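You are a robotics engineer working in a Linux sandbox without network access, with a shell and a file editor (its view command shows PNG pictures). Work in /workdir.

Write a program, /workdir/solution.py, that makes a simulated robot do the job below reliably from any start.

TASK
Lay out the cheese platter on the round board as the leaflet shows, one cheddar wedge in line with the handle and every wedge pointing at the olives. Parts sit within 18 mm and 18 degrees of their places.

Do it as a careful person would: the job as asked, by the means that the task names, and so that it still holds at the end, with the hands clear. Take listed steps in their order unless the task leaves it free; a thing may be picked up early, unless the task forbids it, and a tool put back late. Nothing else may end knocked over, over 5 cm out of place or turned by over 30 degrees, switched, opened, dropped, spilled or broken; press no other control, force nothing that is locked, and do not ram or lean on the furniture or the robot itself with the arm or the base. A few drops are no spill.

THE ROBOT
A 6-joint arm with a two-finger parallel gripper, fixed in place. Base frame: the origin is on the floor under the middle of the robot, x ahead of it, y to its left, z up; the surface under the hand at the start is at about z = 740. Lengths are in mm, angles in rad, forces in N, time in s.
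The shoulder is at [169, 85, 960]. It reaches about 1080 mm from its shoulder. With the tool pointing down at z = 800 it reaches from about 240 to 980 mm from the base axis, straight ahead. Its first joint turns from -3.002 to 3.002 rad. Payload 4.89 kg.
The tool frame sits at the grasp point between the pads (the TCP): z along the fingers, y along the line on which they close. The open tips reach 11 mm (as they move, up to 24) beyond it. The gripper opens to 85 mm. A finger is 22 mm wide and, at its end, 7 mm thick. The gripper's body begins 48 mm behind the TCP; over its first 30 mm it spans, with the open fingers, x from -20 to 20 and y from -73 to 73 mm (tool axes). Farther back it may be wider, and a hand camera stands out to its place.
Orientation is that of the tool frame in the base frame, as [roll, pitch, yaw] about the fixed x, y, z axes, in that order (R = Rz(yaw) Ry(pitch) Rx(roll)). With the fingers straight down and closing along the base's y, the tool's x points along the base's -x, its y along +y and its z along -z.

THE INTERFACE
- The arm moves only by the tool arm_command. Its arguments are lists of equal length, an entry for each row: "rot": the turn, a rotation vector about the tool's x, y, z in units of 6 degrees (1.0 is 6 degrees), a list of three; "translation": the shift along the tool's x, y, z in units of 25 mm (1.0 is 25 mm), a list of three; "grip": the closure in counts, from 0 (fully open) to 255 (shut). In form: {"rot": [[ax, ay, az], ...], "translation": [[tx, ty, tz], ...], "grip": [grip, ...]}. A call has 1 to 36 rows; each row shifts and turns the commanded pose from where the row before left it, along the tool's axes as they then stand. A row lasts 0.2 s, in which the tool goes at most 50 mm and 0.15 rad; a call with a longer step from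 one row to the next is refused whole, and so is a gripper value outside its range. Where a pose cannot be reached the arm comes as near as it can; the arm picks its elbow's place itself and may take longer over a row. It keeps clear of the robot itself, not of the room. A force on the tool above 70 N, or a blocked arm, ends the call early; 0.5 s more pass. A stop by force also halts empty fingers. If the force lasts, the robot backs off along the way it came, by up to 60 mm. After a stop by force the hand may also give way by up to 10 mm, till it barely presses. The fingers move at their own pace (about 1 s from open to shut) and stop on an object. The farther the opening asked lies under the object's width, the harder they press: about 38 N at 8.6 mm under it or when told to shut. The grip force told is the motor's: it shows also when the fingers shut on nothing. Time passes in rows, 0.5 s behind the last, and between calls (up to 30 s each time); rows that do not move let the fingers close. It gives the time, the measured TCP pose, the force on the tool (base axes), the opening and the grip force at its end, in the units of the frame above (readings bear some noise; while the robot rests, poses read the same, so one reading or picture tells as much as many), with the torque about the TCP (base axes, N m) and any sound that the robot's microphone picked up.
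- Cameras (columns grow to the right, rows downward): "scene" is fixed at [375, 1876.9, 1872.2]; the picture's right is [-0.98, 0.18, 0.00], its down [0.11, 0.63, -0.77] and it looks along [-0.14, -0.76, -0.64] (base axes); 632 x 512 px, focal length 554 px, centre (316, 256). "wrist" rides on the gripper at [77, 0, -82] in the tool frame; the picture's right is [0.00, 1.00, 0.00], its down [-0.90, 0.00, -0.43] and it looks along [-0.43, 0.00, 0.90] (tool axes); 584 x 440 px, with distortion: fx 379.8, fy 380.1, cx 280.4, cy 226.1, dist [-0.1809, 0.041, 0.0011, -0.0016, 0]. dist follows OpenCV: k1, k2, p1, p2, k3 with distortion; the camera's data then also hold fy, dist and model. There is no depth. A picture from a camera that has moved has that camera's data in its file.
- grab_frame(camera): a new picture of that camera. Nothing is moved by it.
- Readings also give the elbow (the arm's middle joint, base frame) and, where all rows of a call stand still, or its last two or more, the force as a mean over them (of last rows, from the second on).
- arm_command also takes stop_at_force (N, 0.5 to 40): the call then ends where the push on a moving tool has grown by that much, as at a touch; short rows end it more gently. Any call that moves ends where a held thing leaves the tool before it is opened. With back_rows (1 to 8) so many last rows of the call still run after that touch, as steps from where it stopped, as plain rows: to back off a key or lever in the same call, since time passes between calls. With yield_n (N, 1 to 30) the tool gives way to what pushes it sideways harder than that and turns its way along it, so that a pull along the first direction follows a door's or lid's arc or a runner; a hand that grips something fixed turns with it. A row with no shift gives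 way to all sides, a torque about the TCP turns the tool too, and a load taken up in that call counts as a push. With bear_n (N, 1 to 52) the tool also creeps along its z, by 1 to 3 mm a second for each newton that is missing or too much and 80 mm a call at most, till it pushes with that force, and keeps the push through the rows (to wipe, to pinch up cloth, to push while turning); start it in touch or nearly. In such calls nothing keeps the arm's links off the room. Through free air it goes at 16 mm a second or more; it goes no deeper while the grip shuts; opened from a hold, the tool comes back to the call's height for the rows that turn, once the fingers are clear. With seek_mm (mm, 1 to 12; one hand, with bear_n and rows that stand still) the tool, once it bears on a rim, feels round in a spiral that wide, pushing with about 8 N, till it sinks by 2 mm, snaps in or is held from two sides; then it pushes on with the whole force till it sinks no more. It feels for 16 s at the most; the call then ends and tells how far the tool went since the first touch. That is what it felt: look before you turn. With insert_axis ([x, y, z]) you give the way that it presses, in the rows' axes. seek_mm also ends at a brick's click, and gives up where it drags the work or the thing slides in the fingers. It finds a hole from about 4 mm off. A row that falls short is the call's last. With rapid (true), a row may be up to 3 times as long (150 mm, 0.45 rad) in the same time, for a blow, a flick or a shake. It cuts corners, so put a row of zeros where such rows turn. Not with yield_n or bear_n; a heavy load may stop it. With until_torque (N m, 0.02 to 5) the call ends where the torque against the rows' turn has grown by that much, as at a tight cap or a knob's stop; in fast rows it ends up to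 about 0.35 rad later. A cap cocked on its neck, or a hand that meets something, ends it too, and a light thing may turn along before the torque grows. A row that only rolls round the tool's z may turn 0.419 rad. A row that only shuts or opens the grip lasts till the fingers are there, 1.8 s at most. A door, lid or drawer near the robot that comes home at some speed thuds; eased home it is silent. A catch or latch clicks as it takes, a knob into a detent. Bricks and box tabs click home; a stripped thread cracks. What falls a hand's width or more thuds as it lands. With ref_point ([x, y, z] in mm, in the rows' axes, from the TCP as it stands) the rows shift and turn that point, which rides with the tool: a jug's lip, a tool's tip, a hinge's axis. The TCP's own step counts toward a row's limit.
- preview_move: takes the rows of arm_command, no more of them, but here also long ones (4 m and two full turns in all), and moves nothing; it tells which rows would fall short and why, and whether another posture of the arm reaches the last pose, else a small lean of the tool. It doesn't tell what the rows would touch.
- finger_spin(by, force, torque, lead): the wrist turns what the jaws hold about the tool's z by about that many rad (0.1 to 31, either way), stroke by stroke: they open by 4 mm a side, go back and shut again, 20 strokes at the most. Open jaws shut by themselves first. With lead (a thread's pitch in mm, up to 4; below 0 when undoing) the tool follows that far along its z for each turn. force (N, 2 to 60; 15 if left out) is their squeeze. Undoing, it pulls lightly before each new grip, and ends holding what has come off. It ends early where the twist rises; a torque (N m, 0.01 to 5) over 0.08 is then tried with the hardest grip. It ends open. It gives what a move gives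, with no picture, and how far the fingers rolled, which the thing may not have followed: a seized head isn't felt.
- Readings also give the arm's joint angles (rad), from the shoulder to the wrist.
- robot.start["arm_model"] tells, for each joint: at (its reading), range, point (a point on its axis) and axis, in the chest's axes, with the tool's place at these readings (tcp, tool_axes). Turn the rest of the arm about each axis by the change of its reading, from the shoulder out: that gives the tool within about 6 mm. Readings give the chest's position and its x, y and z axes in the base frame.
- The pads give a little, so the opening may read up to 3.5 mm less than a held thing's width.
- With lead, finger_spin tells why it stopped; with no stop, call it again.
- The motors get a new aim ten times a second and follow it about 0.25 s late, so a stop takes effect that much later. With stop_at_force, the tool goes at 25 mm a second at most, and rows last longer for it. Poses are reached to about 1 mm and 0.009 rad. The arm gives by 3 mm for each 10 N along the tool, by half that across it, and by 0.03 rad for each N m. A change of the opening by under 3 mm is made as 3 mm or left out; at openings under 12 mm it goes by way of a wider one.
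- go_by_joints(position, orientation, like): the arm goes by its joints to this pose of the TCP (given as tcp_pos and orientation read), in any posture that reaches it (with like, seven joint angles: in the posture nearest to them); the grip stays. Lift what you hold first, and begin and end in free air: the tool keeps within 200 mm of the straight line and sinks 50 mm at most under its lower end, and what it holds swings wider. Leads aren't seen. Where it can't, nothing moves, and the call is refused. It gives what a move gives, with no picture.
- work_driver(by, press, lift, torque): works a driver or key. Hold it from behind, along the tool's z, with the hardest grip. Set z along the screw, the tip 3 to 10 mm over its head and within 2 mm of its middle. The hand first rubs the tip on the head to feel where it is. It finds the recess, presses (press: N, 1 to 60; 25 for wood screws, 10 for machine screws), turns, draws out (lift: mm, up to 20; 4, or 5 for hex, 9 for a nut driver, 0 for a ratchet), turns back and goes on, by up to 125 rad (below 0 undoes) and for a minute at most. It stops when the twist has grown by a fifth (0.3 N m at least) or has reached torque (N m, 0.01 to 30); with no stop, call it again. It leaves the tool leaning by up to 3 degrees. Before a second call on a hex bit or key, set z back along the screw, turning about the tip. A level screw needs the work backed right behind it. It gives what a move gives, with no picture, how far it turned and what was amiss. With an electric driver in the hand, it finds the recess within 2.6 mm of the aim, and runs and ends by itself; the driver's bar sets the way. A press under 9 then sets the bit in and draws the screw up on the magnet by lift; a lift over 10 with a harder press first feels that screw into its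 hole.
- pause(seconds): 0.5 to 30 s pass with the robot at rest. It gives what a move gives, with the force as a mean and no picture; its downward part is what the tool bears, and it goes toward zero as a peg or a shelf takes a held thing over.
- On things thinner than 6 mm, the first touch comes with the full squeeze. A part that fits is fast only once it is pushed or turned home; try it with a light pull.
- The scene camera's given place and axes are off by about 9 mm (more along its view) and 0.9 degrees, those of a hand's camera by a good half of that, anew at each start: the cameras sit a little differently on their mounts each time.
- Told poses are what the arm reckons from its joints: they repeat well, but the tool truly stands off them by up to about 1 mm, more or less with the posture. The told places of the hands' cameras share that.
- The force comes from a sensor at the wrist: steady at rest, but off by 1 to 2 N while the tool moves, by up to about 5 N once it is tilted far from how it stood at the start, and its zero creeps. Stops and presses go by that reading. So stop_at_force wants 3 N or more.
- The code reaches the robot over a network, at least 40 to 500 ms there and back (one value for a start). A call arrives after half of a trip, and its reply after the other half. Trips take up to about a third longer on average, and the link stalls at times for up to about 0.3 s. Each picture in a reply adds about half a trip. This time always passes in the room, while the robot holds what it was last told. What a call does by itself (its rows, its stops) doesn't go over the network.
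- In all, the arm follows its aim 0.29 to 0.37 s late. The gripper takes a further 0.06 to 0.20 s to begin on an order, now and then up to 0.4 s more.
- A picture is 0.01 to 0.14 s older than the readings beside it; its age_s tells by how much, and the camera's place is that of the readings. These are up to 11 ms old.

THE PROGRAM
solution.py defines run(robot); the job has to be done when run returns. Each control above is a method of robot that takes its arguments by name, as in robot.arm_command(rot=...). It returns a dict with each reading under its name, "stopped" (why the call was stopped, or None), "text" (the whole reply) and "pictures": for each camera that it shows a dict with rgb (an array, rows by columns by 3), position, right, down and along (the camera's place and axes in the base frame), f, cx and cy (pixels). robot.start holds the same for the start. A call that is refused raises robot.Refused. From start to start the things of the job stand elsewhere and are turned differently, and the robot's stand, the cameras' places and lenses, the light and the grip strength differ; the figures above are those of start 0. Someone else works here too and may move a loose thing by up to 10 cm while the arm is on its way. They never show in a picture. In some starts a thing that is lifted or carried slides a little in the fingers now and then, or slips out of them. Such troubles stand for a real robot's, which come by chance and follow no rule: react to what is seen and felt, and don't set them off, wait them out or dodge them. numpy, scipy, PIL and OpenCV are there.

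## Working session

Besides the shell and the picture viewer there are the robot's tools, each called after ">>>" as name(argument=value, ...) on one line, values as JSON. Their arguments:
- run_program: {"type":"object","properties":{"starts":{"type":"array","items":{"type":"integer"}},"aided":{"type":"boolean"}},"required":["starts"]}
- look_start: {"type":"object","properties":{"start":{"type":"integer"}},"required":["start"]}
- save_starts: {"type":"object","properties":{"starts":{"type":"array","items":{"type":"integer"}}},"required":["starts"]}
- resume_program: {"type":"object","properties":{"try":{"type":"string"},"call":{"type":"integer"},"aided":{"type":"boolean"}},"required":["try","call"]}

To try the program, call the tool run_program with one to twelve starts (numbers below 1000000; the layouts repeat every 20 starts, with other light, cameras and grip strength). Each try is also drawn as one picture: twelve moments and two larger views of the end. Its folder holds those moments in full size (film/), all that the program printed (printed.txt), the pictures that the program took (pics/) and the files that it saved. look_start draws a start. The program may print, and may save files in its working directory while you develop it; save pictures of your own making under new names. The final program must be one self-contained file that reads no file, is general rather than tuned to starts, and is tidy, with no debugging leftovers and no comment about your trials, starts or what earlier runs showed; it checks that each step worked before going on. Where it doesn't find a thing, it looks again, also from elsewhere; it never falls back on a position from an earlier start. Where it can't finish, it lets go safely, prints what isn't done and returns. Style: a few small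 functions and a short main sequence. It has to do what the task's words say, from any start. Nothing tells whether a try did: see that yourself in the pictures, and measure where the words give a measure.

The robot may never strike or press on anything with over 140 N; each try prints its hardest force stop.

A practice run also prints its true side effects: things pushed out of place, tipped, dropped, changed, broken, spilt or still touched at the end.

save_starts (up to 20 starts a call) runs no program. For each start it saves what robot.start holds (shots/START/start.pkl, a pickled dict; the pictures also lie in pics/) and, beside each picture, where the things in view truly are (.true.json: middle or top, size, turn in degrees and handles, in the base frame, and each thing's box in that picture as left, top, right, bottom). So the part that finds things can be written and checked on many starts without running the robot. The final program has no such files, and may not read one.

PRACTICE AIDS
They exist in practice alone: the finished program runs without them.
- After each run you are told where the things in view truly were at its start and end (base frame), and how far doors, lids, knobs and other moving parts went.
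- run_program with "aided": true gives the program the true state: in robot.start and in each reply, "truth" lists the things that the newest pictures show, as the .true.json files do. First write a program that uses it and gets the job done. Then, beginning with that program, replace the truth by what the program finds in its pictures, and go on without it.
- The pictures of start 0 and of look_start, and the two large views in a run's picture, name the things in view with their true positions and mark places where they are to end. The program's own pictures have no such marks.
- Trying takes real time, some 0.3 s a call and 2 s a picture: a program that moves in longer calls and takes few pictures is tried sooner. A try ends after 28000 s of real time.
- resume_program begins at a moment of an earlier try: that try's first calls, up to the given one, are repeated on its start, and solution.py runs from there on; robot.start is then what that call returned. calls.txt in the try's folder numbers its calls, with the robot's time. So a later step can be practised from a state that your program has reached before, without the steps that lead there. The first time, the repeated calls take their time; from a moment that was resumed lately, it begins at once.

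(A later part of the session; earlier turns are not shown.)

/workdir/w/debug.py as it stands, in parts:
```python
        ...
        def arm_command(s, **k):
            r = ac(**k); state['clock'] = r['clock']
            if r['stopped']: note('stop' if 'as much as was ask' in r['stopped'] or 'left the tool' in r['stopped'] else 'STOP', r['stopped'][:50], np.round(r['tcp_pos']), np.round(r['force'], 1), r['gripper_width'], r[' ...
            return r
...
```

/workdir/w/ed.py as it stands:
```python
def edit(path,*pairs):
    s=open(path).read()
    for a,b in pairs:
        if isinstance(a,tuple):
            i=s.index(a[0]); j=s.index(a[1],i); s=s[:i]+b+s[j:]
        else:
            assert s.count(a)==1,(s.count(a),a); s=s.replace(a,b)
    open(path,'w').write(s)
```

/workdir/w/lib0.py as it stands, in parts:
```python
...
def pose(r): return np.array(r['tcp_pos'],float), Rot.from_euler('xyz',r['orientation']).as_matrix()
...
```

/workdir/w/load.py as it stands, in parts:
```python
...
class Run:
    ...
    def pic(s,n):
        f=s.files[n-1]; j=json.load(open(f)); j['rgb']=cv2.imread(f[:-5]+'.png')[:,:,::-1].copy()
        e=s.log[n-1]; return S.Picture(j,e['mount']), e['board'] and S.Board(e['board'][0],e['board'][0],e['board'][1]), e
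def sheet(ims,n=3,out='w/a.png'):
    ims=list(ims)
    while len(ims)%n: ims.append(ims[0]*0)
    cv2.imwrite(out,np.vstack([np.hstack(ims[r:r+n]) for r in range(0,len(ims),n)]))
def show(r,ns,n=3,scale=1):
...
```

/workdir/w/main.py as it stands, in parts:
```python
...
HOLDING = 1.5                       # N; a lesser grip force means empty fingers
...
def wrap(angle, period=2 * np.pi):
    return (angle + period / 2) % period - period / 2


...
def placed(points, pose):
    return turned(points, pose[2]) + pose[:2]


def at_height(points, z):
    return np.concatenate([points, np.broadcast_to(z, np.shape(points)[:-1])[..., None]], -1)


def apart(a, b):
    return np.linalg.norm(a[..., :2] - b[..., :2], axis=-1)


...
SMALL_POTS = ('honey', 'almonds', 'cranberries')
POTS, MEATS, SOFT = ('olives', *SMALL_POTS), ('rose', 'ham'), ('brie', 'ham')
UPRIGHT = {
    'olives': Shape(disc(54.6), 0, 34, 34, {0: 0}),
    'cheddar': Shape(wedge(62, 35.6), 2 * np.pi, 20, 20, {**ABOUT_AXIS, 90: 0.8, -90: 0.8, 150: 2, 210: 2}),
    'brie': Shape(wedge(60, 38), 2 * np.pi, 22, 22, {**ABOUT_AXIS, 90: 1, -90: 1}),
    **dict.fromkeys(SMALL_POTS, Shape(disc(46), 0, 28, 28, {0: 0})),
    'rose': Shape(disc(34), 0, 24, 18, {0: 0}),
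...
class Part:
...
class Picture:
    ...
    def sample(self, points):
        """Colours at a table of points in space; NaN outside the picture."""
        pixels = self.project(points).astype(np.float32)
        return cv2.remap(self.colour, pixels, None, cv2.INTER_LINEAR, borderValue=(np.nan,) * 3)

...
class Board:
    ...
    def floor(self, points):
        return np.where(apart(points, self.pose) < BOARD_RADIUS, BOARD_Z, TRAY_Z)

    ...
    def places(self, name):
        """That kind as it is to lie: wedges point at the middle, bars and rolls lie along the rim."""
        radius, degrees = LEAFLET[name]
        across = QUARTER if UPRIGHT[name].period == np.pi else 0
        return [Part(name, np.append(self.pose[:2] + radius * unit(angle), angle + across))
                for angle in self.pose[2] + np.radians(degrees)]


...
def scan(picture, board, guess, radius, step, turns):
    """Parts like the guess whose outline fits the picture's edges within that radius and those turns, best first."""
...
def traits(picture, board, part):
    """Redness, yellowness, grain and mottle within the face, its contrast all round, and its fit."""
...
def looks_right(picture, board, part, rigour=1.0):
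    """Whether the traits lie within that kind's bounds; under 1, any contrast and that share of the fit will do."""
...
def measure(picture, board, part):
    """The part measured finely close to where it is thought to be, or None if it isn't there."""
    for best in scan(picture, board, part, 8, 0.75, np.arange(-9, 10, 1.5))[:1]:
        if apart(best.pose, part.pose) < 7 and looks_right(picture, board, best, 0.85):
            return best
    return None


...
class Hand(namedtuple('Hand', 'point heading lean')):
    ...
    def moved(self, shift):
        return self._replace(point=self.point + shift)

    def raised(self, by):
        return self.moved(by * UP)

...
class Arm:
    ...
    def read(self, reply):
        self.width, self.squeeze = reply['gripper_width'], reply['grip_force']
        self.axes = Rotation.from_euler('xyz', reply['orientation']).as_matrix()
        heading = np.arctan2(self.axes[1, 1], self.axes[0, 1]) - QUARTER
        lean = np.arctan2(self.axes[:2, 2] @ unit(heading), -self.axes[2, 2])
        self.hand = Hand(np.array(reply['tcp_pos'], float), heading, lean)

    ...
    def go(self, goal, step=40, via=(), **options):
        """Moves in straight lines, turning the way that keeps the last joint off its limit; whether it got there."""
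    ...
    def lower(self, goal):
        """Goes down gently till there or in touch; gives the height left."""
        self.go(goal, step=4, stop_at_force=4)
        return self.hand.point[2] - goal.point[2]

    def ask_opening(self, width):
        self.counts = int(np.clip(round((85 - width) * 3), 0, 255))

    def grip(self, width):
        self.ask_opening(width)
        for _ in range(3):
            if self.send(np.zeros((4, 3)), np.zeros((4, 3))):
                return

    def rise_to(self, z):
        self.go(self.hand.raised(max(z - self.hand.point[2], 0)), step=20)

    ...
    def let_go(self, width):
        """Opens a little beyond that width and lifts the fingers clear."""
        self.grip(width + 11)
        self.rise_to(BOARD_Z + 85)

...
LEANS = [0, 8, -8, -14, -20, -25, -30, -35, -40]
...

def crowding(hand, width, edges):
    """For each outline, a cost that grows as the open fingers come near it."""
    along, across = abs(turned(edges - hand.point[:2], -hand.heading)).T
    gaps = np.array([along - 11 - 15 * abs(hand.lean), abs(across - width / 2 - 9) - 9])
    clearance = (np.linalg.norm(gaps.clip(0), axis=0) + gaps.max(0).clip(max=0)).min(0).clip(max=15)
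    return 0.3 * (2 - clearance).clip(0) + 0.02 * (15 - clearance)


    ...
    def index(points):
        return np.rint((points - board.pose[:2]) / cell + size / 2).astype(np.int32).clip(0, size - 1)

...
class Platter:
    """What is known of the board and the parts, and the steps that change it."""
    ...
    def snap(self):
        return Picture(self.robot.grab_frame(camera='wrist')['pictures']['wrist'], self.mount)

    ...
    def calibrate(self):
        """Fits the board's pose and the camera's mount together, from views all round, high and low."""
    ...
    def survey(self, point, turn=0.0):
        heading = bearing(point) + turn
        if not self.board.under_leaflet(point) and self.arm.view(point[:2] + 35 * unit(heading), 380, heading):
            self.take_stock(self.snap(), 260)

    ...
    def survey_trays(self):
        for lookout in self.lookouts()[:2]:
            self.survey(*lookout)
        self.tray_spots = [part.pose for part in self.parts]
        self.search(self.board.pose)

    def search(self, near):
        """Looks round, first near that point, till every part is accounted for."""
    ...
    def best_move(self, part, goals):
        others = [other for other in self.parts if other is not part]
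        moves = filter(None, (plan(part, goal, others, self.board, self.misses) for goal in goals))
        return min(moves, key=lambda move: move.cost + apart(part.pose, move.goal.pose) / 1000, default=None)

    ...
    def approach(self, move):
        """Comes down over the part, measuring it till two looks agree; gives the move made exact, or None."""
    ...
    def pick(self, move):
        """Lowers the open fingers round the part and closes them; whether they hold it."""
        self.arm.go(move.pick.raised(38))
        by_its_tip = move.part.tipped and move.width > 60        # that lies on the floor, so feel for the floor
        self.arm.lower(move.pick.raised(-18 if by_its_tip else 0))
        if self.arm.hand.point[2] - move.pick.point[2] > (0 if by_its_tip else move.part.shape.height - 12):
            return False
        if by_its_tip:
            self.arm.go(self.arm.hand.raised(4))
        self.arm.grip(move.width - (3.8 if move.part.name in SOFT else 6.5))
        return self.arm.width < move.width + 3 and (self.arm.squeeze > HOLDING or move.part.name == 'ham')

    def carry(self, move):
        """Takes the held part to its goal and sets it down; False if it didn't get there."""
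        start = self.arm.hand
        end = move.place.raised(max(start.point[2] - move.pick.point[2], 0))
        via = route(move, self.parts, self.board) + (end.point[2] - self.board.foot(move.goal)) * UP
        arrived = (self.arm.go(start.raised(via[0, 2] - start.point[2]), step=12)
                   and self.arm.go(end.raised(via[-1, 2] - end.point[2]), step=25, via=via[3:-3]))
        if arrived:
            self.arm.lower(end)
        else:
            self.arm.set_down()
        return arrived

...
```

>>> resume_program(try="032_start56", call=49)

```text
start 56: the program ran to its end; ended at 258 s after 88 calls; force stops 0; side effects: rosette brie0 broken; picture: runs/035_start56/film.png
truly, at the start (base frame, mm): round board middle [594.0, -240.0, 748.0], turned -135.0 degrees; small olive bowl middle [399.0, -532.0, 761.0], turned -142.0 degrees; thick cheddar wedge middle [903.0, -1.0, 754.0], turned -43.0 degrees; thick brie wedge middle [831.0, 65.0, 755.0], turned -40.0 degrees; cranberry cheese bar middle [761.0, 130.0, 753.0], turned -128.0 degrees; ham roll middle [322.0, -315.0, 753.0], turned -145.0 degrees; honey pot middle [420.0, -438.0, 758.0], turned -142.0 degrees; salami rose middle [368.0, -373.0, 756.0], turned -142.0 degrees; thick cheddar wedge middle [853.0, -55.0, 754.0], turned -39.0 degrees; thick brie wedge middle [781.0, 11.0, 755.0], turned -43.0 degrees; cranberry cheese bar middle [711.0, 75.0, 753.0], turned -132.0 degrees; ham roll middle [264.0, -361.0, 753.0], turned -142.0 degrees; almond pot middle [354.0, -475.0, 758.0], turned -142.0 degrees; salami rose middle [310.0, -419.0, 756.0], turned -92.0 degrees; thick cheddar wedge middle [803.0, -110.0, 754.0], turned -35.0 degrees; thick brie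 wedge middle [731.0, -44.0, 755.0], turned -46.0 degrees
truly, at the end (base frame, mm): round board middle [594.0, -240.0, 748.0], turned -135.0 degrees; small olive bowl middle [399.0, -532.0, 761.0], turned -142.0 degrees; thick cheddar wedge middle [903.0, -1.0, 754.0], turned -43.0 degrees; thick brie wedge middle [830.0, 67.0, 755.0], turned -39.0 degrees; cranberry cheese bar middle [761.0, 130.0, 753.0], turned -128.0 degrees; ham roll middle [322.0, -315.0, 753.0], turned -145.0 degrees; honey pot middle [420.0, -438.0, 758.0], turned -142.0 degrees; salami rose middle [368.0, -373.0, 756.0], turned -142.0 degrees; thick cheddar wedge middle [853.0, -55.0, 754.0], turned -39.0 degrees; thick brie wedge middle [766.0, 65.0, 755.0], turned -43.0 degrees; cranberry cheese bar middle [711.0, 75.0, 753.0], turned -132.0 degrees; ham roll middle [264.0, -361.0, 753.0], turned -142.0 degrees; almond pot middle [354.0, -475.0, 758.0], turned -142.0 degrees; salami rose middle [310.0, -419.0, 756.0], turned -92.0 degrees; thick cheddar wedge middle [803.0, -109.0, 754.0], turned -34.0 degrees; cranberry cheese bar middle [661.0, 21.0, 753.0], turned -136.0 degrees
2.0:0,-1.2/2.1 2.0:0,-1.9/0.0 3:0,-2.3/1.7 3:0,-2.3/0.5 3:0,-2.3/0.3 3:0,-2.7/2.0 3.4:0,-2.7/3.7 3.4:0,-3.1/0.1 3.4:0,-3.1/0.0 3.4:0,-3.1/0.0 3.8:0,-3.5/1.6 3.8:0,-3.5/0.5 3.8:0,-3.5/0.2 3.8:0,-3.1/0.7 3.8:0,-3.5/2.1 3.8:0,-3.5/1.3 4.4:0,-4.0/3.0 4.4:0,-3.5/1.4 4.4:0,-3.5/1.1 4.4:0,-3.5/1.9 5:0,-4.0/3.3 5:0,-4.0/3.9 5:0,-4.0/4.3 5:0,-4.0/4.0
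```

View /workdir/runs/035_start56/seq.png

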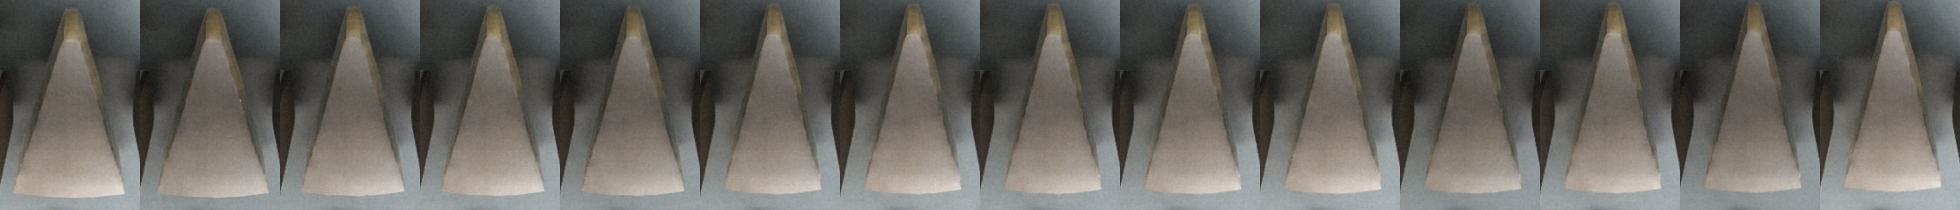

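```bash
cd /workdir; export OMP_NUM_THREADS=1 OPENBLAS_NUM_THREADS=1; cat > w/t30.py <<'E'
"""width of bries, from their two long top edges"""
from ev import *
def width(p,b,q):
    z=b.floor(q.pose)+22; xs=np.arange(-5,24,1.); ys=np.arange(0,26,.1); W=[]
    for s in (1,-1):
        P=np.dstack(np.meshgrid(ys*s,xs)[::-1]); P[...,1]+=s*(P[...,0]-10)*.3
        L=p.sample(S.at_height(S.placed(P,q.pose),z)); prof=np.nanmean(L,0)
        g=np.linalg.norm(prof[10:]-prof[:-10],axis=1)*(abs(ys[5:-5]-13)<4.5)
        k=g.argmax(); w=np.clip(g[max(k-8,0):k+9]-.6*g[k],0,None); W.append((w*ys[5:-5][max(k-8,0):k+9]).sum()/w.sum())
    return sum(W)
for d in sys.argv[1:]:
    r=Run(d); out=[]
    for n in [n for n in range(1,len(r.log)+1) if r.log[n-1]['tag']=='check_board'][-3:]:
        p,b,e=r.pic(n)
        out.append([width(p,b,S.Part(*a)) for a in sorted(e['parts'],key=lambda a:round(S.wrap(a[1][2]-b.pose[2]))) if a[0]=='brie' and b.floor(a[1])==756])
    print(d,np.round(np.median([o for o in out if len(o)==len(out[-1])],0),1))
E
python w/t30.py runs/029_* runs/031_*
```

```text
runs/029_start24 [29.1 28.3 28.1]
runs/029_start29 [28.7 28.5 28.3]
runs/029_start31 [28.9 28.5 29.1]
runs/029_start34 [28.6 28.3 28.2]
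runs/029_start41 [28.1 29.2 28.7]
runs/029_start42 [29.2 29.4 29. ]
runs/031_start43 [29.1 29.3 29.2]
runs/031_start45 [29.1 28.9 28.7]
runs/031_start46 [28.5 28.6 29. ]
runs/031_start47 [29.  29.  29.6]
runs/031_start48 [28.6 28.3 28.2]
runs/031_start50 [29.  28.6 28.8]
runs/031_start52 [29.3 29.1 28.9]
runs/031_start53 [29.1 28.6 28.5]
runs/031_start55 [29.2 29.3 30. ]
runs/031_start56 [28.2 28.6]
```

```bash
cd /workdir; cat > w/x4.py <<'E'


def wedge_width(p, b, q):
    z = b.floor(q.pose) + 22; xs = np.arange(0, 24, 1.); ys = np.arange(0, 26, .1); W = []
    for s in (1, -1):
        P = np.dstack(np.meshgrid(ys * s, xs)[::-1]); P[..., 1] += s * (P[..., 0] - 10) * .3
        L = p.sample(at_height(placed(P, q.pose), z)); prof = np.nanmean(L, 0)
        g = np.linalg.norm(prof[10:] - prof[:-10], axis=1) * (abs(ys[5:-5] - 13) < 4)
        k = np.nan_to_num(g).argmax(); w = np.clip(g[max(k - 8, 0):k + 9] - .6 * g[k], 0, None); W.append((w * ys[5:-5][max(k - 8, 0):k + 9]).sum() / w.sum())
    return sum(W)


def run(robot):
    p = Platter(robot); arm = p.arm; rng = np.random.default_rng(1)
    arm.rise_to(1150); p.calibrate(); p.survey_trays()
    for i, (grips, u, close) in enumerate(TESTS):
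        out = []; UPRIGHT['brie'].grips = grips
        at = sorted([q for q in p.parts if q.name == 'brie'], key=lambda q: q.pose[0])[i].pose
        for _ in range(N):
            part = min([q for q in p.parts if q.name == 'brie'], key=lambda q: apart(q.pose, at)); at = part.pose
            move = p.best_move(part, p.board.places('brie')[:1]); arm.ask_opening(move.width + 12)
            arm.go(move.pick.raised(65 if not out else 38)); pic = p.snap(); new = measure(pic, p.board, part)
            p.parts.remove(part)
            if new is None:
                arm.rise_to(850); p.search(at); out.append('lost'); continue
            p.parts.append(new); move = p.best_move(new, [move.goal]); w = wedge_width(pic, p.board, new)
            hand = move.pick.moved(np.append(rng.normal(0, .5, 2), 0))
            arm.go(hand.raised(38)); arm.lower(hand)
            close(arm, move.width - u); out.append(f'{w:.1f}/{arm.squeeze:.0f}')
            arm.grip(move.width + 12)
            if arm.squeeze > 99: break
        print(list(grips), u, ' '.join(out)); arm.rise_to(850)

direct = lambda arm, w: arm.grip(w)
N = 16
TESTS = [({0: 0, 180: 0}, 3.8, direct), ({15: 0, -15: 0, 165: 0, 195: 0}, 3.8, direct), ({90: 0, -90: 0}, 3.8, direct)]
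E
cat w/main.py w/x4.py > solution.py
```

```text
(no output)
```

>>> run_program(starts=[56], aided=true)

```text
start 56: the program ran to its end; ended at 584 s after 321 calls; force stops 0; side effects: rosette brie0 broken; rosette brie2 broken; picture: runs/036_start56/film.png
truly, at the start (base frame, mm): round board middle [594.0, -240.0, 748.0], turned -135.0 degrees; small olive bowl middle [399.0, -532.0, 761.0], turned -142.0 degrees; thick cheddar wedge middle [903.0, -1.0, 754.0], turned -43.0 degrees; thick brie wedge middle [831.0, 65.0, 755.0], turned -40.0 degrees; cranberry cheese bar middle [761.0, 130.0, 753.0], turned -128.0 degrees; ham roll middle [322.0, -315.0, 753.0], turned -145.0 degrees; honey pot middle [420.0, -438.0, 758.0], turned -142.0 degrees; salami rose middle [368.0, -373.0, 756.0], turned -142.0 degrees; thick cheddar wedge middle [853.0, -55.0, 754.0], turned -39.0 degrees; thick brie wedge middle [781.0, 11.0, 755.0], turned -43.0 degrees; cranberry cheese bar middle [711.0, 75.0, 753.0], turned -132.0 degrees; ham roll middle [264.0, -361.0, 753.0], turned -142.0 degrees; almond pot middle [354.0, -475.0, 758.0], turned -142.0 degrees; salami rose middle [310.0, -419.0, 756.0], turned -92.0 degrees; thick cheddar wedge middle [803.0, -110.0, 754.0], turned -35.0 degrees; thick brie wedge middle [731.0, -44.0, 755.0], turned -46.0 degrees
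truly, at the end (base frame, mm): round board middle [594.0, -240.0, 748.0], turned -135.0 degrees; small olive bowl middle [399.0, -532.0, 761.0], turned -142.0 degrees; thick cheddar wedge middle [903.0, -1.0, 754.0], turned -43.0 degrees; thick brie wedge middle [794.0, 96.0, 755.0], turned -42.0 degrees; cranberry cheese bar middle [761.0, 133.0, 753.0], turned -132.0 degrees; ham roll middle [322.0, -315.0, 753.0], turned -145.0 degrees; honey pot middle [420.0, -438.0, 758.0], turned -142.0 degrees; salami rose middle [368.0, -373.0, 756.0], turned -142.0 degrees; thick cheddar wedge middle [853.0, -55.0, 754.0], turned -39.0 degrees; thick brie wedge middle [792.0, 20.0, 755.0], turned -43.0 degrees; cranberry cheese bar middle [711.0, 75.0, 753.0], turned -132.0 degrees; ham roll middle [264.0, -361.0, 753.0], turned -142.0 degrees; almond pot middle [354.0, -475.0, 758.0], turned -142.0 degrees; salami rose middle [310.0, -419.0, 756.0], turned -92.0 degrees; thick cheddar wedge middle [803.0, -110.0, 754.0], turned -35.0 degrees; thick brie wedge middle [741.0, -31.0, 755.0], turned -43.0 degrees
[0, 180] 3.8 27.4/9 27.3/10 27.3/11 27.2/6 27.3/9 27.2/10 27.3/10 27.3/10 27.3/10 27.2/9 27.3/8 27.2/6 27.0/3 25.3/2 25.1/4 25.2/0
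[15, -15, 165, 195] 3.8 27.3/5 27.7/8 27.3/9 27.7/10 27.5/6 27.2/7 27.7/6 27.5/7 27.5/2 26.6/7 26.2/6 26.4/5 26.4/9 26.2/7 26.4/7 26.8/6
[90, -90] 3.8 27.6/7 28.1/0 27.6/0 27.5/0 27.5/0 27.3/0 27.1/0 27.7/0 27.5/0 27.8/1 27.7/1 27.3/1 27.8/3 27.5/2 27.3/2 27.3/3
```

```bash
cd /workdir; export OMP_NUM_THREADS=1 OPENBLAS_NUM_THREADS=1; python - <<'E'
import sys; sys.path.insert(0,'w')
from load import *
ims=[]
for d in ('032_start55','032_start56','036_start56'):
    f=cv2.imread(f'runs/{d}/film.png'); ims.append(f[600:,690:1230])
sheet(ims,3)
E
cat runs/032_start55/printed.txt | head -0; grep -h age_s runs/03[12]_start5[56]/pics/01[0-9]_wrist.json | head -0; for d in runs/031_*; do echo -n "$d "; awk 'NR>1{d=$2-p; if(last=="grab_frame"&&0)print d} {if($4=="grab_frame"&&NR>1){s+=$2-p;n++}; p=$2} END{print s/n}' $d/calls.txt; done
```

```text
runs/031_start43 0.0615385
runs/031_start45 0.219118
runs/031_start46 0.256944
runs/031_start47 0.373684
runs/031_start48 0.168116
runs/031_start50 0.0583333
runs/031_start52 0.152941
runs/031_start53 0.197059
runs/031_start55 0.101053
runs/031_start56 0.330833
```

View /workdir/w/a.png

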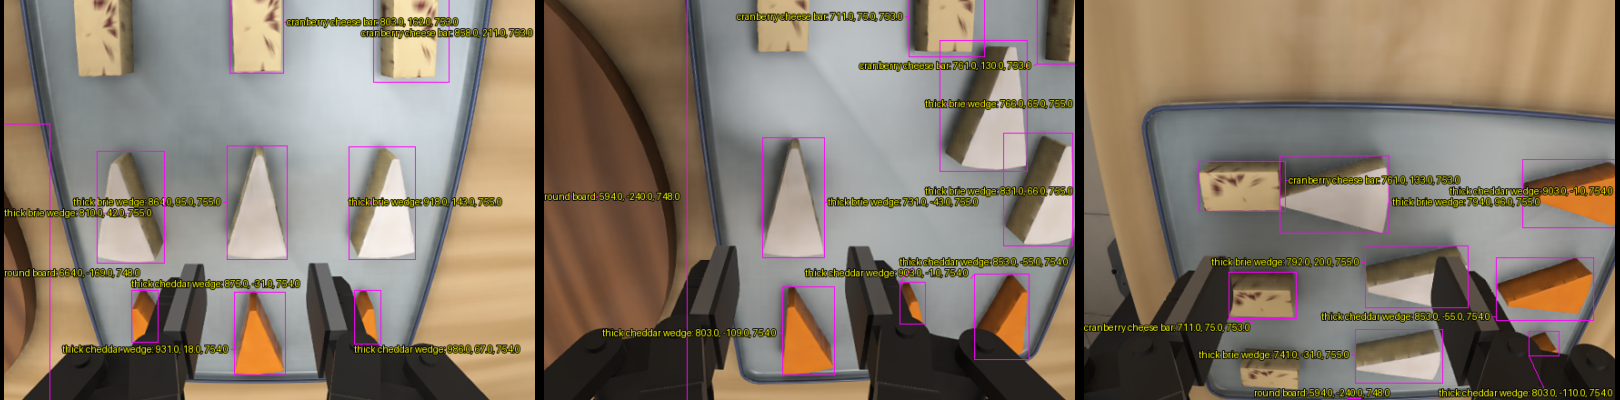

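```bash
cd /workdir; python - <<'E'
s=open('w/x4.py').read()
s=s[:s.index('def run(robot)')]+'''def run(robot):
    p = Platter(robot); arm = p.arm; rng = np.random.default_rng(1)
    arm.rise_to(1150); p.calibrate(); p.survey_trays()
    for i, (label, leans, up, u, close) in enumerate(TESTS):
        out = []; ws = []; UPRIGHT['brie'].grips = {0: 0, 180: 0}; LEANS[:] = leans
        at = sorted([q for q in p.parts if q.name == 'brie'], key=lambda q: q.pose[0])[i].pose; home = at
        for _ in range(N):
            part = min([q for q in p.parts if q.name == 'brie'], key=lambda q: apart(q.pose, at)); at = part.pose
            move = p.best_move(part, p.board.places('brie')[:1]); arm.ask_opening(move.width + 12)
            arm.go(move.pick.raised(65 if not out else 38)); pic = p.snap(); new = measure(pic, p.board, part)
            p.parts.remove(part)
            if new is None:
                arm.rise_to(850); p.search(at); out.append('lost'); continue
            p.parts.append(new); move = p.best_move(new, [move.goal]); w = wedge_width(pic, p.board, new); ws.append(w)
            if w < max(ws[:3]) - 2.2: out.append(f'{w:.1f}'); break
            hand = move.pick.moved(np.append(rng.normal(0, .5, 2), up))
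            arm.go(hand.raised(30)); arm.lower(hand)
            close(arm, move.width - u); out.append(f'{w:.1f}/{arm.squeeze:.0f}')
            if apart(at, home) > 4 and arm.squeeze > 2: arm.go(arm.hand.moved(np.append((home - at)[:2] * 4 / apart(at, home), 0)), step=4)
            arm.grip(move.width + 12)
        print(label, ' '.join(out)); arm.rise_to(850)


def ramp(arm, w):
    arm.grip(w + 6.5); first = arm.counts; arm.ask_opening(w)
    counts = list(range(first + 1, arm.counts + 1)) + [arm.counts] * 3
    arm.read(arm.robot.arm_command(rot=[[0, 0, 0]] * len(counts), translation=[[0, 0, 0]] * len(counts), grip=counts))


direct = lambda arm, w: arm.grip(w)
N = 30
TESTS = [('ramp', [0], 0, 3.8, ramp), ('shallow', [0], 9, 3.8, direct), ('lean', [-20], 0, 3.8, direct)]
'''
open('w/x4.py','w').write(s)
E
cat w/main.py w/x4.py > solution.py
```

```text
(no output)
```

>>> run_program(starts=[56], aided=true)

```text
start 56: the program ran to its end; ended at 772 s after 439 calls; force stops 0; side effects: rosette brie2 broken; picture: runs/037_start56/film.png
truly, at the start (base frame, mm): round board middle [594.0, -240.0, 748.0], turned -135.0 degrees; small olive bowl middle [399.0, -532.0, 761.0], turned -142.0 degrees; thick cheddar wedge middle [903.0, -1.0, 754.0], turned -43.0 degrees; thick brie wedge middle [831.0, 65.0, 755.0], turned -40.0 degrees; cranberry cheese bar middle [761.0, 130.0, 753.0], turned -128.0 degrees; ham roll middle [322.0, -315.0, 753.0], turned -145.0 degrees; honey pot middle [420.0, -438.0, 758.0], turned -142.0 degrees; salami rose middle [368.0, -373.0, 756.0], turned -142.0 degrees; thick cheddar wedge middle [853.0, -55.0, 754.0], turned -39.0 degrees; thick brie wedge middle [781.0, 11.0, 755.0], turned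 -43.0 degrees; cranberry cheese bar middle [711.0, 75.0, 753.0], turned -132.0 degrees; ham roll middle [264.0, -361.0, 753.0], turned -142.0 degrees; almond pot middle [354.0, -475.0, 758.0], turned -142.0 degrees; salami rose middle [310.0, -419.0, 756.0], turned -92.0 degrees; thick cheddar wedge middle [803.0, -110.0, 754.0], turned -35.0 degrees; thick brie wedge middle [731.0, -44.0, 755.0], turned -46.0 degrees
truly, at the end (base frame, mm): round board middle [594.0, -240.0, 748.0], turned -135.0 degrees; small olive bowl middle [399.0, -532.0, 761.0], turned -142.0 degrees; thick cheddar wedge middle [903.0, -1.0, 754.0], turned -43.0 degrees; thick brie wedge middle [830.0, 71.0, 755.0], turned -16.0 degrees; cranberry cheese bar middle [761.0, 130.0, 753.0], turned -128.0 degrees; ham roll middle [322.0, -315.0, 753.0], turned -145.0 degrees; honey pot middle [420.0, -438.0, 758.0], turned -142.0 degrees; salami rose middle [368.0, -373.0, 756.0], turned -142.0 degrees; thick cheddar wedge middle [853.0, -55.0, 754.0], turned -39.0 degrees; thick brie wedge middle [782.0, 17.0, 755.0], turned -28.0 degrees; cranberry cheese bar middle [711.0, 75.0, 753.0], turned -132.0 degrees; ham roll middle [264.0, -361.0, 753.0], turned -142.0 degrees; almond pot middle [354.0, -475.0, 758.0], turned -142.0 degrees; salami rose middle [310.0, -419.0, 756.0], turned -92.0 degrees; thick cheddar wedge middle [803.0, -110.0, 754.0], turned -35.0 degrees; thick brie wedge middle [733.0, -40.0, 755.0], turned -44.0 degrees
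ramp 27.5/10 27.6/8 26.7/6 26.7/7 26.5/0 23.8
shallow 27.4/10 27.1/8 27.2/10 27.3/13 27.5/12 27.2/7 27.0/10 27.7/10 27.6/10 27.6/8 27.1/13 27.3/6 26.8/8 27.0/11 27.0/8 26.8/10 27.4/13 27.3/9 26.9/10 27.1/11 27.0/10 27.5/12 27.3/11 27.6/12 27.2/6 27.3/12 27.2/9 27.3/10 27.4/11 26.9/6
lean 27.8/18 26.9/14 27.2/18 27.2/15 26.8/14 26.4/15 27.0/15 26.6/14 27.1/16 26.8/14 27.0/18 26.3/15 26.5/15 26.4/15 26.7/16 26.5/14 26.4/12 26.5/18 26.8/16 26.3/14 26.2/14 26.4/14 26.8/12 26.2/15 26.8/16 26.3/14 26.4/11 26.2/14 26.5/14 26.4/16
```

```bash
cd /workdir; python - <<'E'
s=open('w/x4.py').read()
s=s.replace("(label, leans, up, u, close)","(label, grips, up, u, close)").replace("UPRIGHT['brie'].grips = {0: 0, 180: 0}; LEANS[:] = leans","UPRIGHT['brie'].grips = grips")
s=s[:s.index('TESTS = ')]+"TESTS = [('axis', {0: 0, 180: 0}, 3.5, 3.8, direct), ('axis', {0: 0, 180: 0}, 3.5, 3.8, ramp), ('ends', {90: 0, -90: 0}, 3.5, 3.8, direct)]\n"
open('w/x4.py','w').write(s)
E
cat w/main.py w/x4.py > solution.py
```

```text
(no output)
```

>>> run_program(starts=[56], aided=true)

```text
start 56: the program ran to its end; ended at 720 s after 419 calls; force stops 0; side effects: rosette brie0 broken; rosette brie1 broken; picture: runs/038_start56/film.png
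truly, at the start (base frame, mm): round board middle [594.0, -240.0, 748.0], turned -135.0 degrees; small olive bowl middle [399.0, -532.0, 761.0], turned -142.0 degrees; thick cheddar wedge middle [903.0, -1.0, 754.0], turned -43.0 degrees; thick brie wedge middle [831.0, 65.0, 755.0], turned -40.0 degrees; cranberry cheese bar middle [761.0, 130.0, 753.0], turned -128.0 degrees; ham roll middle [322.0, -315.0, 753.0], turned -145.0 degrees; honey pot middle [420.0, -438.0, 758.0], turned -142.0 degrees; salami rose middle [368.0, -373.0, 756.0], turned -142.0 degrees; thick cheddar wedge middle [853.0, -55.0, 754.0], turned -39.0 degrees; thick brie wedge middle [781.0, 11.0, 755.0], turned -43.0 degrees; cranberry cheese bar middle [711.0, 75.0, 753.0], turned -132.0 degrees; ham roll middle [264.0, -361.0, 753.0], turned -142.0 degrees; almond pot middle [354.0, -475.0, 758.0], turned -142.0 degrees; salami rose middle [310.0, -419.0, 756.0], turned -92.0 degrees; thick cheddar wedge middle [803.0, -110.0, 754.0], turned -35.0 degrees; thick brie wedge middle [731.0, -44.0, 755.0], turned -46.0 degrees
truly, at the end (base frame, mm): round board middle [594.0, -240.0, 748.0], turned -135.0 degrees; small olive bowl middle [399.0, -532.0, 761.0], turned -142.0 degrees; thick cheddar wedge middle [903.0, -1.0, 754.0], turned -43.0 degrees; thick brie wedge middle [806.0, 85.0, 755.0], turned -41.0 degrees; cranberry cheese bar middle [777.0, 124.0, 753.0], turned -140.0 degrees; ham roll middle [322.0, -315.0, 753.0], turned -145.0 degrees; honey pot middle [420.0, -438.0, 758.0], turned -142.0 degrees; salami rose middle [368.0, -373.0, 756.0], turned -142.0 degrees; thick cheddar wedge middle [853.0, -56.0, 754.0], turned -39.0 degrees; thick brie wedge middle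 [782.0, 12.0, 755.0], turned -41.0 degrees; cranberry cheese bar middle [711.0, 75.0, 753.0], turned -132.0 degrees; ham roll middle [264.0, -361.0, 753.0], turned -142.0 degrees; almond pot middle [354.0, -475.0, 758.0], turned -142.0 degrees; salami rose middle [310.0, -419.0, 756.0], turned -92.0 degrees; thick cheddar wedge middle [803.0, -110.0, 754.0], turned -35.0 degrees; thick brie wedge middle [732.0, -41.0, 755.0], turned -41.0 degrees
axis 27.5/10 27.1/9 27.3/11 27.4/9 27.4/11 27.3/9 27.3/9 27.8/7 27.3/8 27.3/9 27.1/10 27.1/9 27.5/9 27.5/10 27.5/7 27.5/10 26.9/6 27.2/9 27.4/10 26.8/6 26.9/9 26.9/11 26.9/7 27.2/10 27.0/9 26.8/8 26.7/11 27.1/12 26.6/8 27.0/6
axis 27.5/2 24.9
ends 27.8/6 27.9/5 27.5/4 27.5/4 27.9/5 27.8/8 28.0/6 27.6/6 27.8/5 27.7/4 28.0/7 27.6/1 27.5/1 27.4/0 27.6/0 27.1/0 27.4/0 27.4/0 27.5/1 27.6/1 27.4/1 27.4/2 27.7/3 27.1/3 27.6/2 27.4/3 27.3/3 27.2/2 27.1/3 27.0/2
```

```bash
cd /workdir; cat > w/x2.py <<'E'


def run(robot):
    p = Platter(robot); arm = p.arm
    arm.rise_to(1150); p.calibrate(); p.survey_trays()
    for target in (17.5, 19.5, 22):
        for _ in range(2):
            part = max([q for q in p.parts if q.name == 'brie'], key=lambda q: apart(q.pose, p.board.pose))
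            move = p.approach(p.best_move(part, p.board.places('brie'))); out = []
            if move: break
            arm.rise_to(850); p.survey(part.pose)
        arm.go(move.pick.raised(38)); arm.lower(move.pick); u = 3.8
        for _ in range(12):
            arm.grip(move.width - u); f = arm.squeeze
            out.append(f'{u:.1f}:{arm.width - move.width:+.1f}/{f:.1f}')
            arm.grip(move.width + 12)
            if f >= target: break
            u += max(0.3, (target - f) / 9)
        print(move.part.pose[:2].round(), ' '.join(out))
        p.parts.remove(move.part)
        arm.let_go(move.width)
E
cat w/main.py w/x2.py > solution.py; tail -3 solution.py
```

```text
        print(move.part.pose[:2].round(), ' '.join(out))
        p.parts.remove(move.part)
        arm.let_go(move.width)
```

>>> run_program(starts=[56,34], aided=true)

```text
start 56: the program ran to its end; ended at 200 s after 95 calls; force stops 0; side effects: rosette brie2 broken; picture: runs/039_start56/film.png
truly, at the start (base frame, mm): round board middle [594.0, -240.0, 748.0], turned -135.0 degrees; small olive bowl middle [399.0, -532.0, 761.0], turned -142.0 degrees; thick cheddar wedge middle [903.0, -1.0, 754.0], turned -43.0 degrees; thick brie wedge middle [831.0, 65.0, 755.0], turned -40.0 degrees; cranberry cheese bar middle [761.0, 130.0, 753.0], turned -128.0 degrees; ham roll middle [322.0, -315.0, 753.0], turned -145.0 degrees; honey pot middle [420.0, -438.0, 758.0], turned -142.0 degrees; salami rose middle [368.0, -373.0, 756.0], turned -142.0 degrees; thick cheddar wedge middle [853.0, -55.0, 754.0], turned -39.0 degrees; thick brie wedge middle [781.0, 11.0, 755.0], turned -43.0 degrees; cranberry cheese bar middle [711.0, 75.0, 753.0], turned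 -132.0 degrees; ham roll middle [264.0, -361.0, 753.0], turned -142.0 degrees; almond pot middle [354.0, -475.0, 758.0], turned -142.0 degrees; salami rose middle [310.0, -419.0, 756.0], turned -92.0 degrees; thick cheddar wedge middle [803.0, -110.0, 754.0], turned -35.0 degrees; thick brie wedge middle [731.0, -44.0, 755.0], turned -46.0 degrees
truly, at the end (base frame, mm): round board middle [594.0, -240.0, 748.0], turned -135.0 degrees; small olive bowl middle [399.0, -532.0, 761.0], turned -142.0 degrees; thick cheddar wedge middle [903.0, -1.0, 754.0], turned -43.0 degrees; thick brie wedge middle [830.0, 67.0, 755.0], turned -39.0 degrees; cranberry cheese bar middle [761.0, 130.0, 753.0], turned -128.0 degrees; ham roll middle [322.0, -315.0, 753.0], turned -145.0 degrees; honey pot middle [420.0, -438.0, 758.0], turned -142.0 degrees; salami rose middle [368.0, -373.0, 756.0], turned -142.0 degrees; thick cheddar wedge middle [853.0, -55.0, 754.0], turned -39.0 degrees; thick brie wedge middle [780.0, 13.0, 755.0], turned -42.0 degrees; cranberry cheese bar middle [711.0, 75.0, 753.0], turned -132.0 degrees; ham roll middle [264.0, -361.0, 753.0], turned -142.0 degrees; almond pot middle [354.0, -475.0, 758.0], turned -142.0 degrees; salami rose middle [310.0, -419.0, 756.0], turned -92.0 degrees; thick cheddar wedge middle [803.0, -110.0, 754.0], turned -35.0 degrees; thick brie wedge middle [729.0, -40.0, 755.0], turned -45.0 degrees
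[832.  66.] 3.8:-1.4/10.1 4.6:-1.4/15.1 4.9:-1.4/13.9 5.3:-2.3/14.2 5.7:-2.3/19.8
[782.  12.] 3.8:-1.4/11.4 4.7:-1.9/13.6 5.4:-1.9/16.5 5.7:-2.7/17.3 6.0:-2.7/14.6 6.5:-2.7/19.6
[732. -42.] 3.8:-1.9/11.5 5.0:-1.9/15.8 5.7:-1.9/16.4 6.3:-3.5/14.1 7.2:-3.5/20.0 7.5:-3.5/19.8 7.8:-4.2/17.7 8.2:-4.2/20.3 8.5:-4.7/20.7 8.8:-4.7/20.6 9.1:-5.5/19.3 9.4:-5.1/20.4

start 34: the program ran to its end; ended at 157 s after 81 calls; force stops 0; side effects: none; picture: runs/039_start34/film.png
truly, at the start (base frame, mm): round board middle [489.0, 350.0, 748.0], turned -90.0 degrees; small olive bowl middle [561.0, 8.0, 761.0], turned -95.0 degrees; thick cheddar wedge middle [549.0, 748.0, 754.0], turned 2.0 degrees; thick brie wedge middle [451.0, 745.0, 755.0], turned 5.0 degrees; cranberry cheese bar middle [356.0, 743.0, 753.0], turned -83.0 degrees; ham roll middle [350.0, 100.0, 753.0], turned -98.0 degrees; honey pot middle [506.0, 87.0, 758.0], turned -95.0 degrees; salami rose middle [424.0, 94.0, 756.0], turned -95.0 degrees; thick cheddar wedge middle [550.0, 674.0, 754.0], turned 6.0 degrees; thick brie wedge middle [453.0, 672.0, 755.0], turned 2.0 degrees; cranberry cheese bar middle [358.0, 669.0, 753.0], turned -87.0 degrees; ham roll middle [344.0, 27.0, 753.0], turned -95.0 degrees; almond pot middle [488.0, 14.0, 758.0], turned -95.0 degrees; salami rose middle [417.0, 20.0, 756.0], turned -45.0 degrees; thick cheddar wedge middle [552.0, 600.0, 754.0], turned 10.0 degrees; thick brie wedge middle [454.0, 598.0, 755.0], turned -1.0 degrees
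truly, at the end (base frame, mm): round board middle [489.0, 350.0, 748.0], turned -90.0 degrees; small olive bowl middle [561.0, 8.0, 761.0], turned -95.0 degrees; thick cheddar wedge middle [549.0, 748.0, 754.0], turned 2.0 degrees; thick brie wedge middle [449.0, 746.0, 755.0], turned 5.0 degrees; cranberry cheese bar middle [356.0, 743.0, 753.0], turned -83.0 degrees; ham roll middle [350.0, 100.0, 753.0], turned -98.0 degrees; honey pot middle [506.0, 87.0, 758.0], turned -95.0 degrees; salami rose middle [424.0, 94.0, 756.0], turned -95.0 degrees; thick cheddar wedge middle [550.0, 674.0, 754.0], turned 6.0 degrees; thick brie wedge middle [451.0, 672.0, 755.0], turned 2.0 degrees; cranberry cheese bar middle [358.0, 669.0, 753.0], turned -87.0 degrees; ham roll middle [344.0, 27.0, 753.0], turned -95.0 degrees; almond pot middle [488.0, 14.0, 758.0], turned -95.0 degrees; salami rose middle [417.0, 20.0, 756.0], turned -45.0 degrees; thick cheddar wedge middle [552.0, 600.0, 754.0], turned 10.0 degrees; thick brie wedge middle [453.0, 598.0, 755.0], turned 0.0 degrees
[453. 747.] 3.8:-0.2/12.2 4.4:-0.2/16.5 4.7:+0.2/17.2 5.0:+0.2/17.7
[454. 672.] 3.8:-0.5/10.5 4.8:-0.5/15.7 5.2:-0.5/15.7 5.6:-0.2/17.1 5.9:-0.2/21.2
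[456. 598.] 3.8:-0.2/12.0 4.9:-0.2/15.8 5.6:-0.2/20.5 5.9:-0.2/20.4 6.2:-0.2/20.3 6.5:-0.5/21.2 6.8:-0.9/23.3
```

```bash
cd /workdir; python - <<'E'
s=open('w/x4.py').read()
s=s[:s.index('TESTS = ')]+"TESTS = [('axis', {0: 0, 180: 0}, 0, 4.75, direct), ('axis', {0: 0, 180: 0}, 3.5, 4.75, direct), ('ends', {90: 0, -90: 0}, 0, 5.7, direct)]\n"
open('w/x4.py','w').write(s)
E
cat w/main.py w/x4.py > solution.py
```

```text
(no output)
```

>>> run_program(starts=[56], aided=true)

```text
start 56: the program ran to its end; ended at 1029 s after 607 calls; force stops 0; side effects: none; picture: runs/040_start56/film.png
truly, at the start (base frame, mm): round board middle [594.0, -240.0, 748.0], turned -135.0 degrees; small olive bowl middle [399.0, -532.0, 761.0], turned -142.0 degrees; thick cheddar wedge middle [903.0, -1.0, 754.0], turned -43.0 degrees; thick brie wedge middle [831.0, 65.0, 755.0], turned -40.0 degrees; cranberry cheese bar middle [761.0, 130.0, 753.0], turned -128.0 degrees; ham roll middle [322.0, -315.0, 753.0], turned -145.0 degrees; honey pot middle [420.0, -438.0, 758.0], turned -142.0 degrees; salami rose middle [368.0, -373.0, 756.0], turned -142.0 degrees; thick cheddar wedge middle [853.0, -55.0, 754.0], turned -39.0 degrees; thick brie wedge middle [781.0, 11.0, 755.0], turned -43.0 degrees; cranberry cheese bar middle [711.0, 75.0, 753.0], turned -132.0 degrees; ham roll middle [264.0, -361.0, 753.0], turned -142.0 degrees; almond pot middle [354.0, -475.0, 758.0], turned -142.0 degrees; salami rose middle [310.0, -419.0, 756.0], turned -92.0 degrees; thick cheddar wedge middle [803.0, -110.0, 754.0], turned -35.0 degrees; thick brie wedge middle [731.0, -44.0, 755.0], turned -46.0 degrees
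truly, at the end (base frame, mm): round board middle [594.0, -240.0, 748.0], turned -135.0 degrees; small olive bowl middle [399.0, -532.0, 761.0], turned -142.0 degrees; thick cheddar wedge middle [903.0, -1.0, 754.0], turned -43.0 degrees; thick brie wedge middle [830.0, 65.0, 755.0], turned -40.0 degrees; cranberry cheese bar middle [761.0, 129.0, 753.0], turned -128.0 degrees; ham roll middle [322.0, -315.0, 753.0], turned -145.0 degrees; honey pot middle [420.0, -438.0, 758.0], turned -142.0 degrees; salami rose middle [368.0, -373.0, 756.0], turned -142.0 degrees; thick cheddar wedge middle [853.0, -56.0, 754.0], turned -39.0 degrees; thick brie wedge middle [781.0, 14.0, 755.0], turned -38.0 degrees; cranberry cheese bar middle [711.0, 75.0, 753.0], turned -132.0 degrees; ham roll middle [264.0, -361.0, 753.0], turned -142.0 degrees; almond pot middle [354.0, -475.0, 758.0], turned -142.0 degrees; salami rose middle [310.0, -419.0, 756.0], turned -92.0 degrees; thick cheddar wedge middle [803.0, -110.0, 754.0], turned -35.0 degrees; thick brie wedge middle [732.0, -40.0, 755.0], turned -43.0 degrees
axis 27.5/13 27.0/15 27.2/12 27.0/11 27.3/13 26.9/8 26.7/10 27.2/11 26.9/14 27.3/15 27.0/10 27.0/14 26.6/11 26.8/9 26.6/12 27.0/13 26.8/7 27.0/13 26.7/11 27.3/12 26.9/10 26.8/10 27.0/11 26.9/11 27.0/11 26.6/11 26.8/12 27.0/15 26.8/12 26.5/10
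axis 27.6/0 lost 27.5/15 27.7/15 27.2/11 27.4/11 27.3/15 27.5/11 27.1/10 27.2/14 27.4/13 27.0/14 26.8/11 27.1/11 27.0/11 26.8/14 27.0/11 27.1/11 27.1/16 26.8/9 27.1/10 27.0/12 27.0/12 26.6/12 26.9/15 26.7/11 26.8/7 27.2/12 26.9/11 26.9/12
ends 27.7/12 27.9/15 27.9/12 28.2/12 27.6/14 28.0/13 28.0/15 27.9/12 27.8/12 27.9/11 27.8/12 27.7/11 27.9/12 27.7/11 28.2/12 27.8/12 27.9/12 27.8/12 27.8/12 27.6/12 27.9/12 27.7/12 27.8/12 28.0/12 28.0/12 27.9/12 27.8/12 27.8/12 28.0/11 28.0/12
```

```bash
cd /workdir; export OMP_NUM_THREADS=1 OPENBLAS_NUM_THREADS=1; python - <<'E'
import sys; sys.path.insert(0,'w')
from ed import edit
edit('w/main.py',
("POTS, MEATS, SOFT = ('olives', *SMALL_POTS), ('rose', 'ham'), ('brie', 'ham')","POTS, MEATS = ('olives', *SMALL_POTS), ('rose', 'ham')"),
("def crowding(hand, width, edges):",'''def squeezed(name, width):
    """The opening to ask for: firm, but short of what would dent the soft kinds."""
    return {'brie': 0.97 * width - 3.9, 'ham': width - 3.8}.get(name, width - 6.5)


def crowding(hand, width, edges):'''),
(("        self.arm.grip(move.width - (3.8 if","    def carry("),'''        opening, yielding = squeezed(move.part.name, move.width), move.part.name == 'ham'
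        self.arm.grip(opening)
        if self.arm.squeeze < 2 * HOLDING and not yielding:
            self.arm.grip(opening - 3.2)
        return self.arm.width < move.width + 3 and (self.arm.squeeze > HOLDING or yielding)

'''))
from load import *
r=Run('runs/031_start47'); show(r,[35,36,38,39],4)
for n in (35,36,38,39):
    p,b,e=r.pic(n); g=[S.Part(*a) for a in e['parts'] if a[0]=='honey'][0]
    for q in S.scan(p,b,g,8,.75,[0])[:1]: print(n,e['tag'],g.pose,q.pose,S.traits(p,b,q),S.looks_right(p,b,q,.85))
E
```

```text
35 approach [ 497.625 -367.598    0.   ] [ 498.375 -369.098    0.   ] [0.271 1.222 0.03  0.319 0.712 0.583] True
36 approach [ 498.375 -369.098    0.   ] [ 498.375 -367.598    0.   ] [0.277 1.259 0.032 0.249 0.952 0.565] True
38 approach [ 498.375 -367.598    0.   ] [ 498.375 -369.098    0.   ] [0.236 0.724 0.023 0.565 0.753 0.62 ] True
39 approach [ 498.375 -369.098    0.   ] [ 498.375 -369.098    0.   ] [0.264 1.161 0.032 0.396 0.686 0.585] True
```

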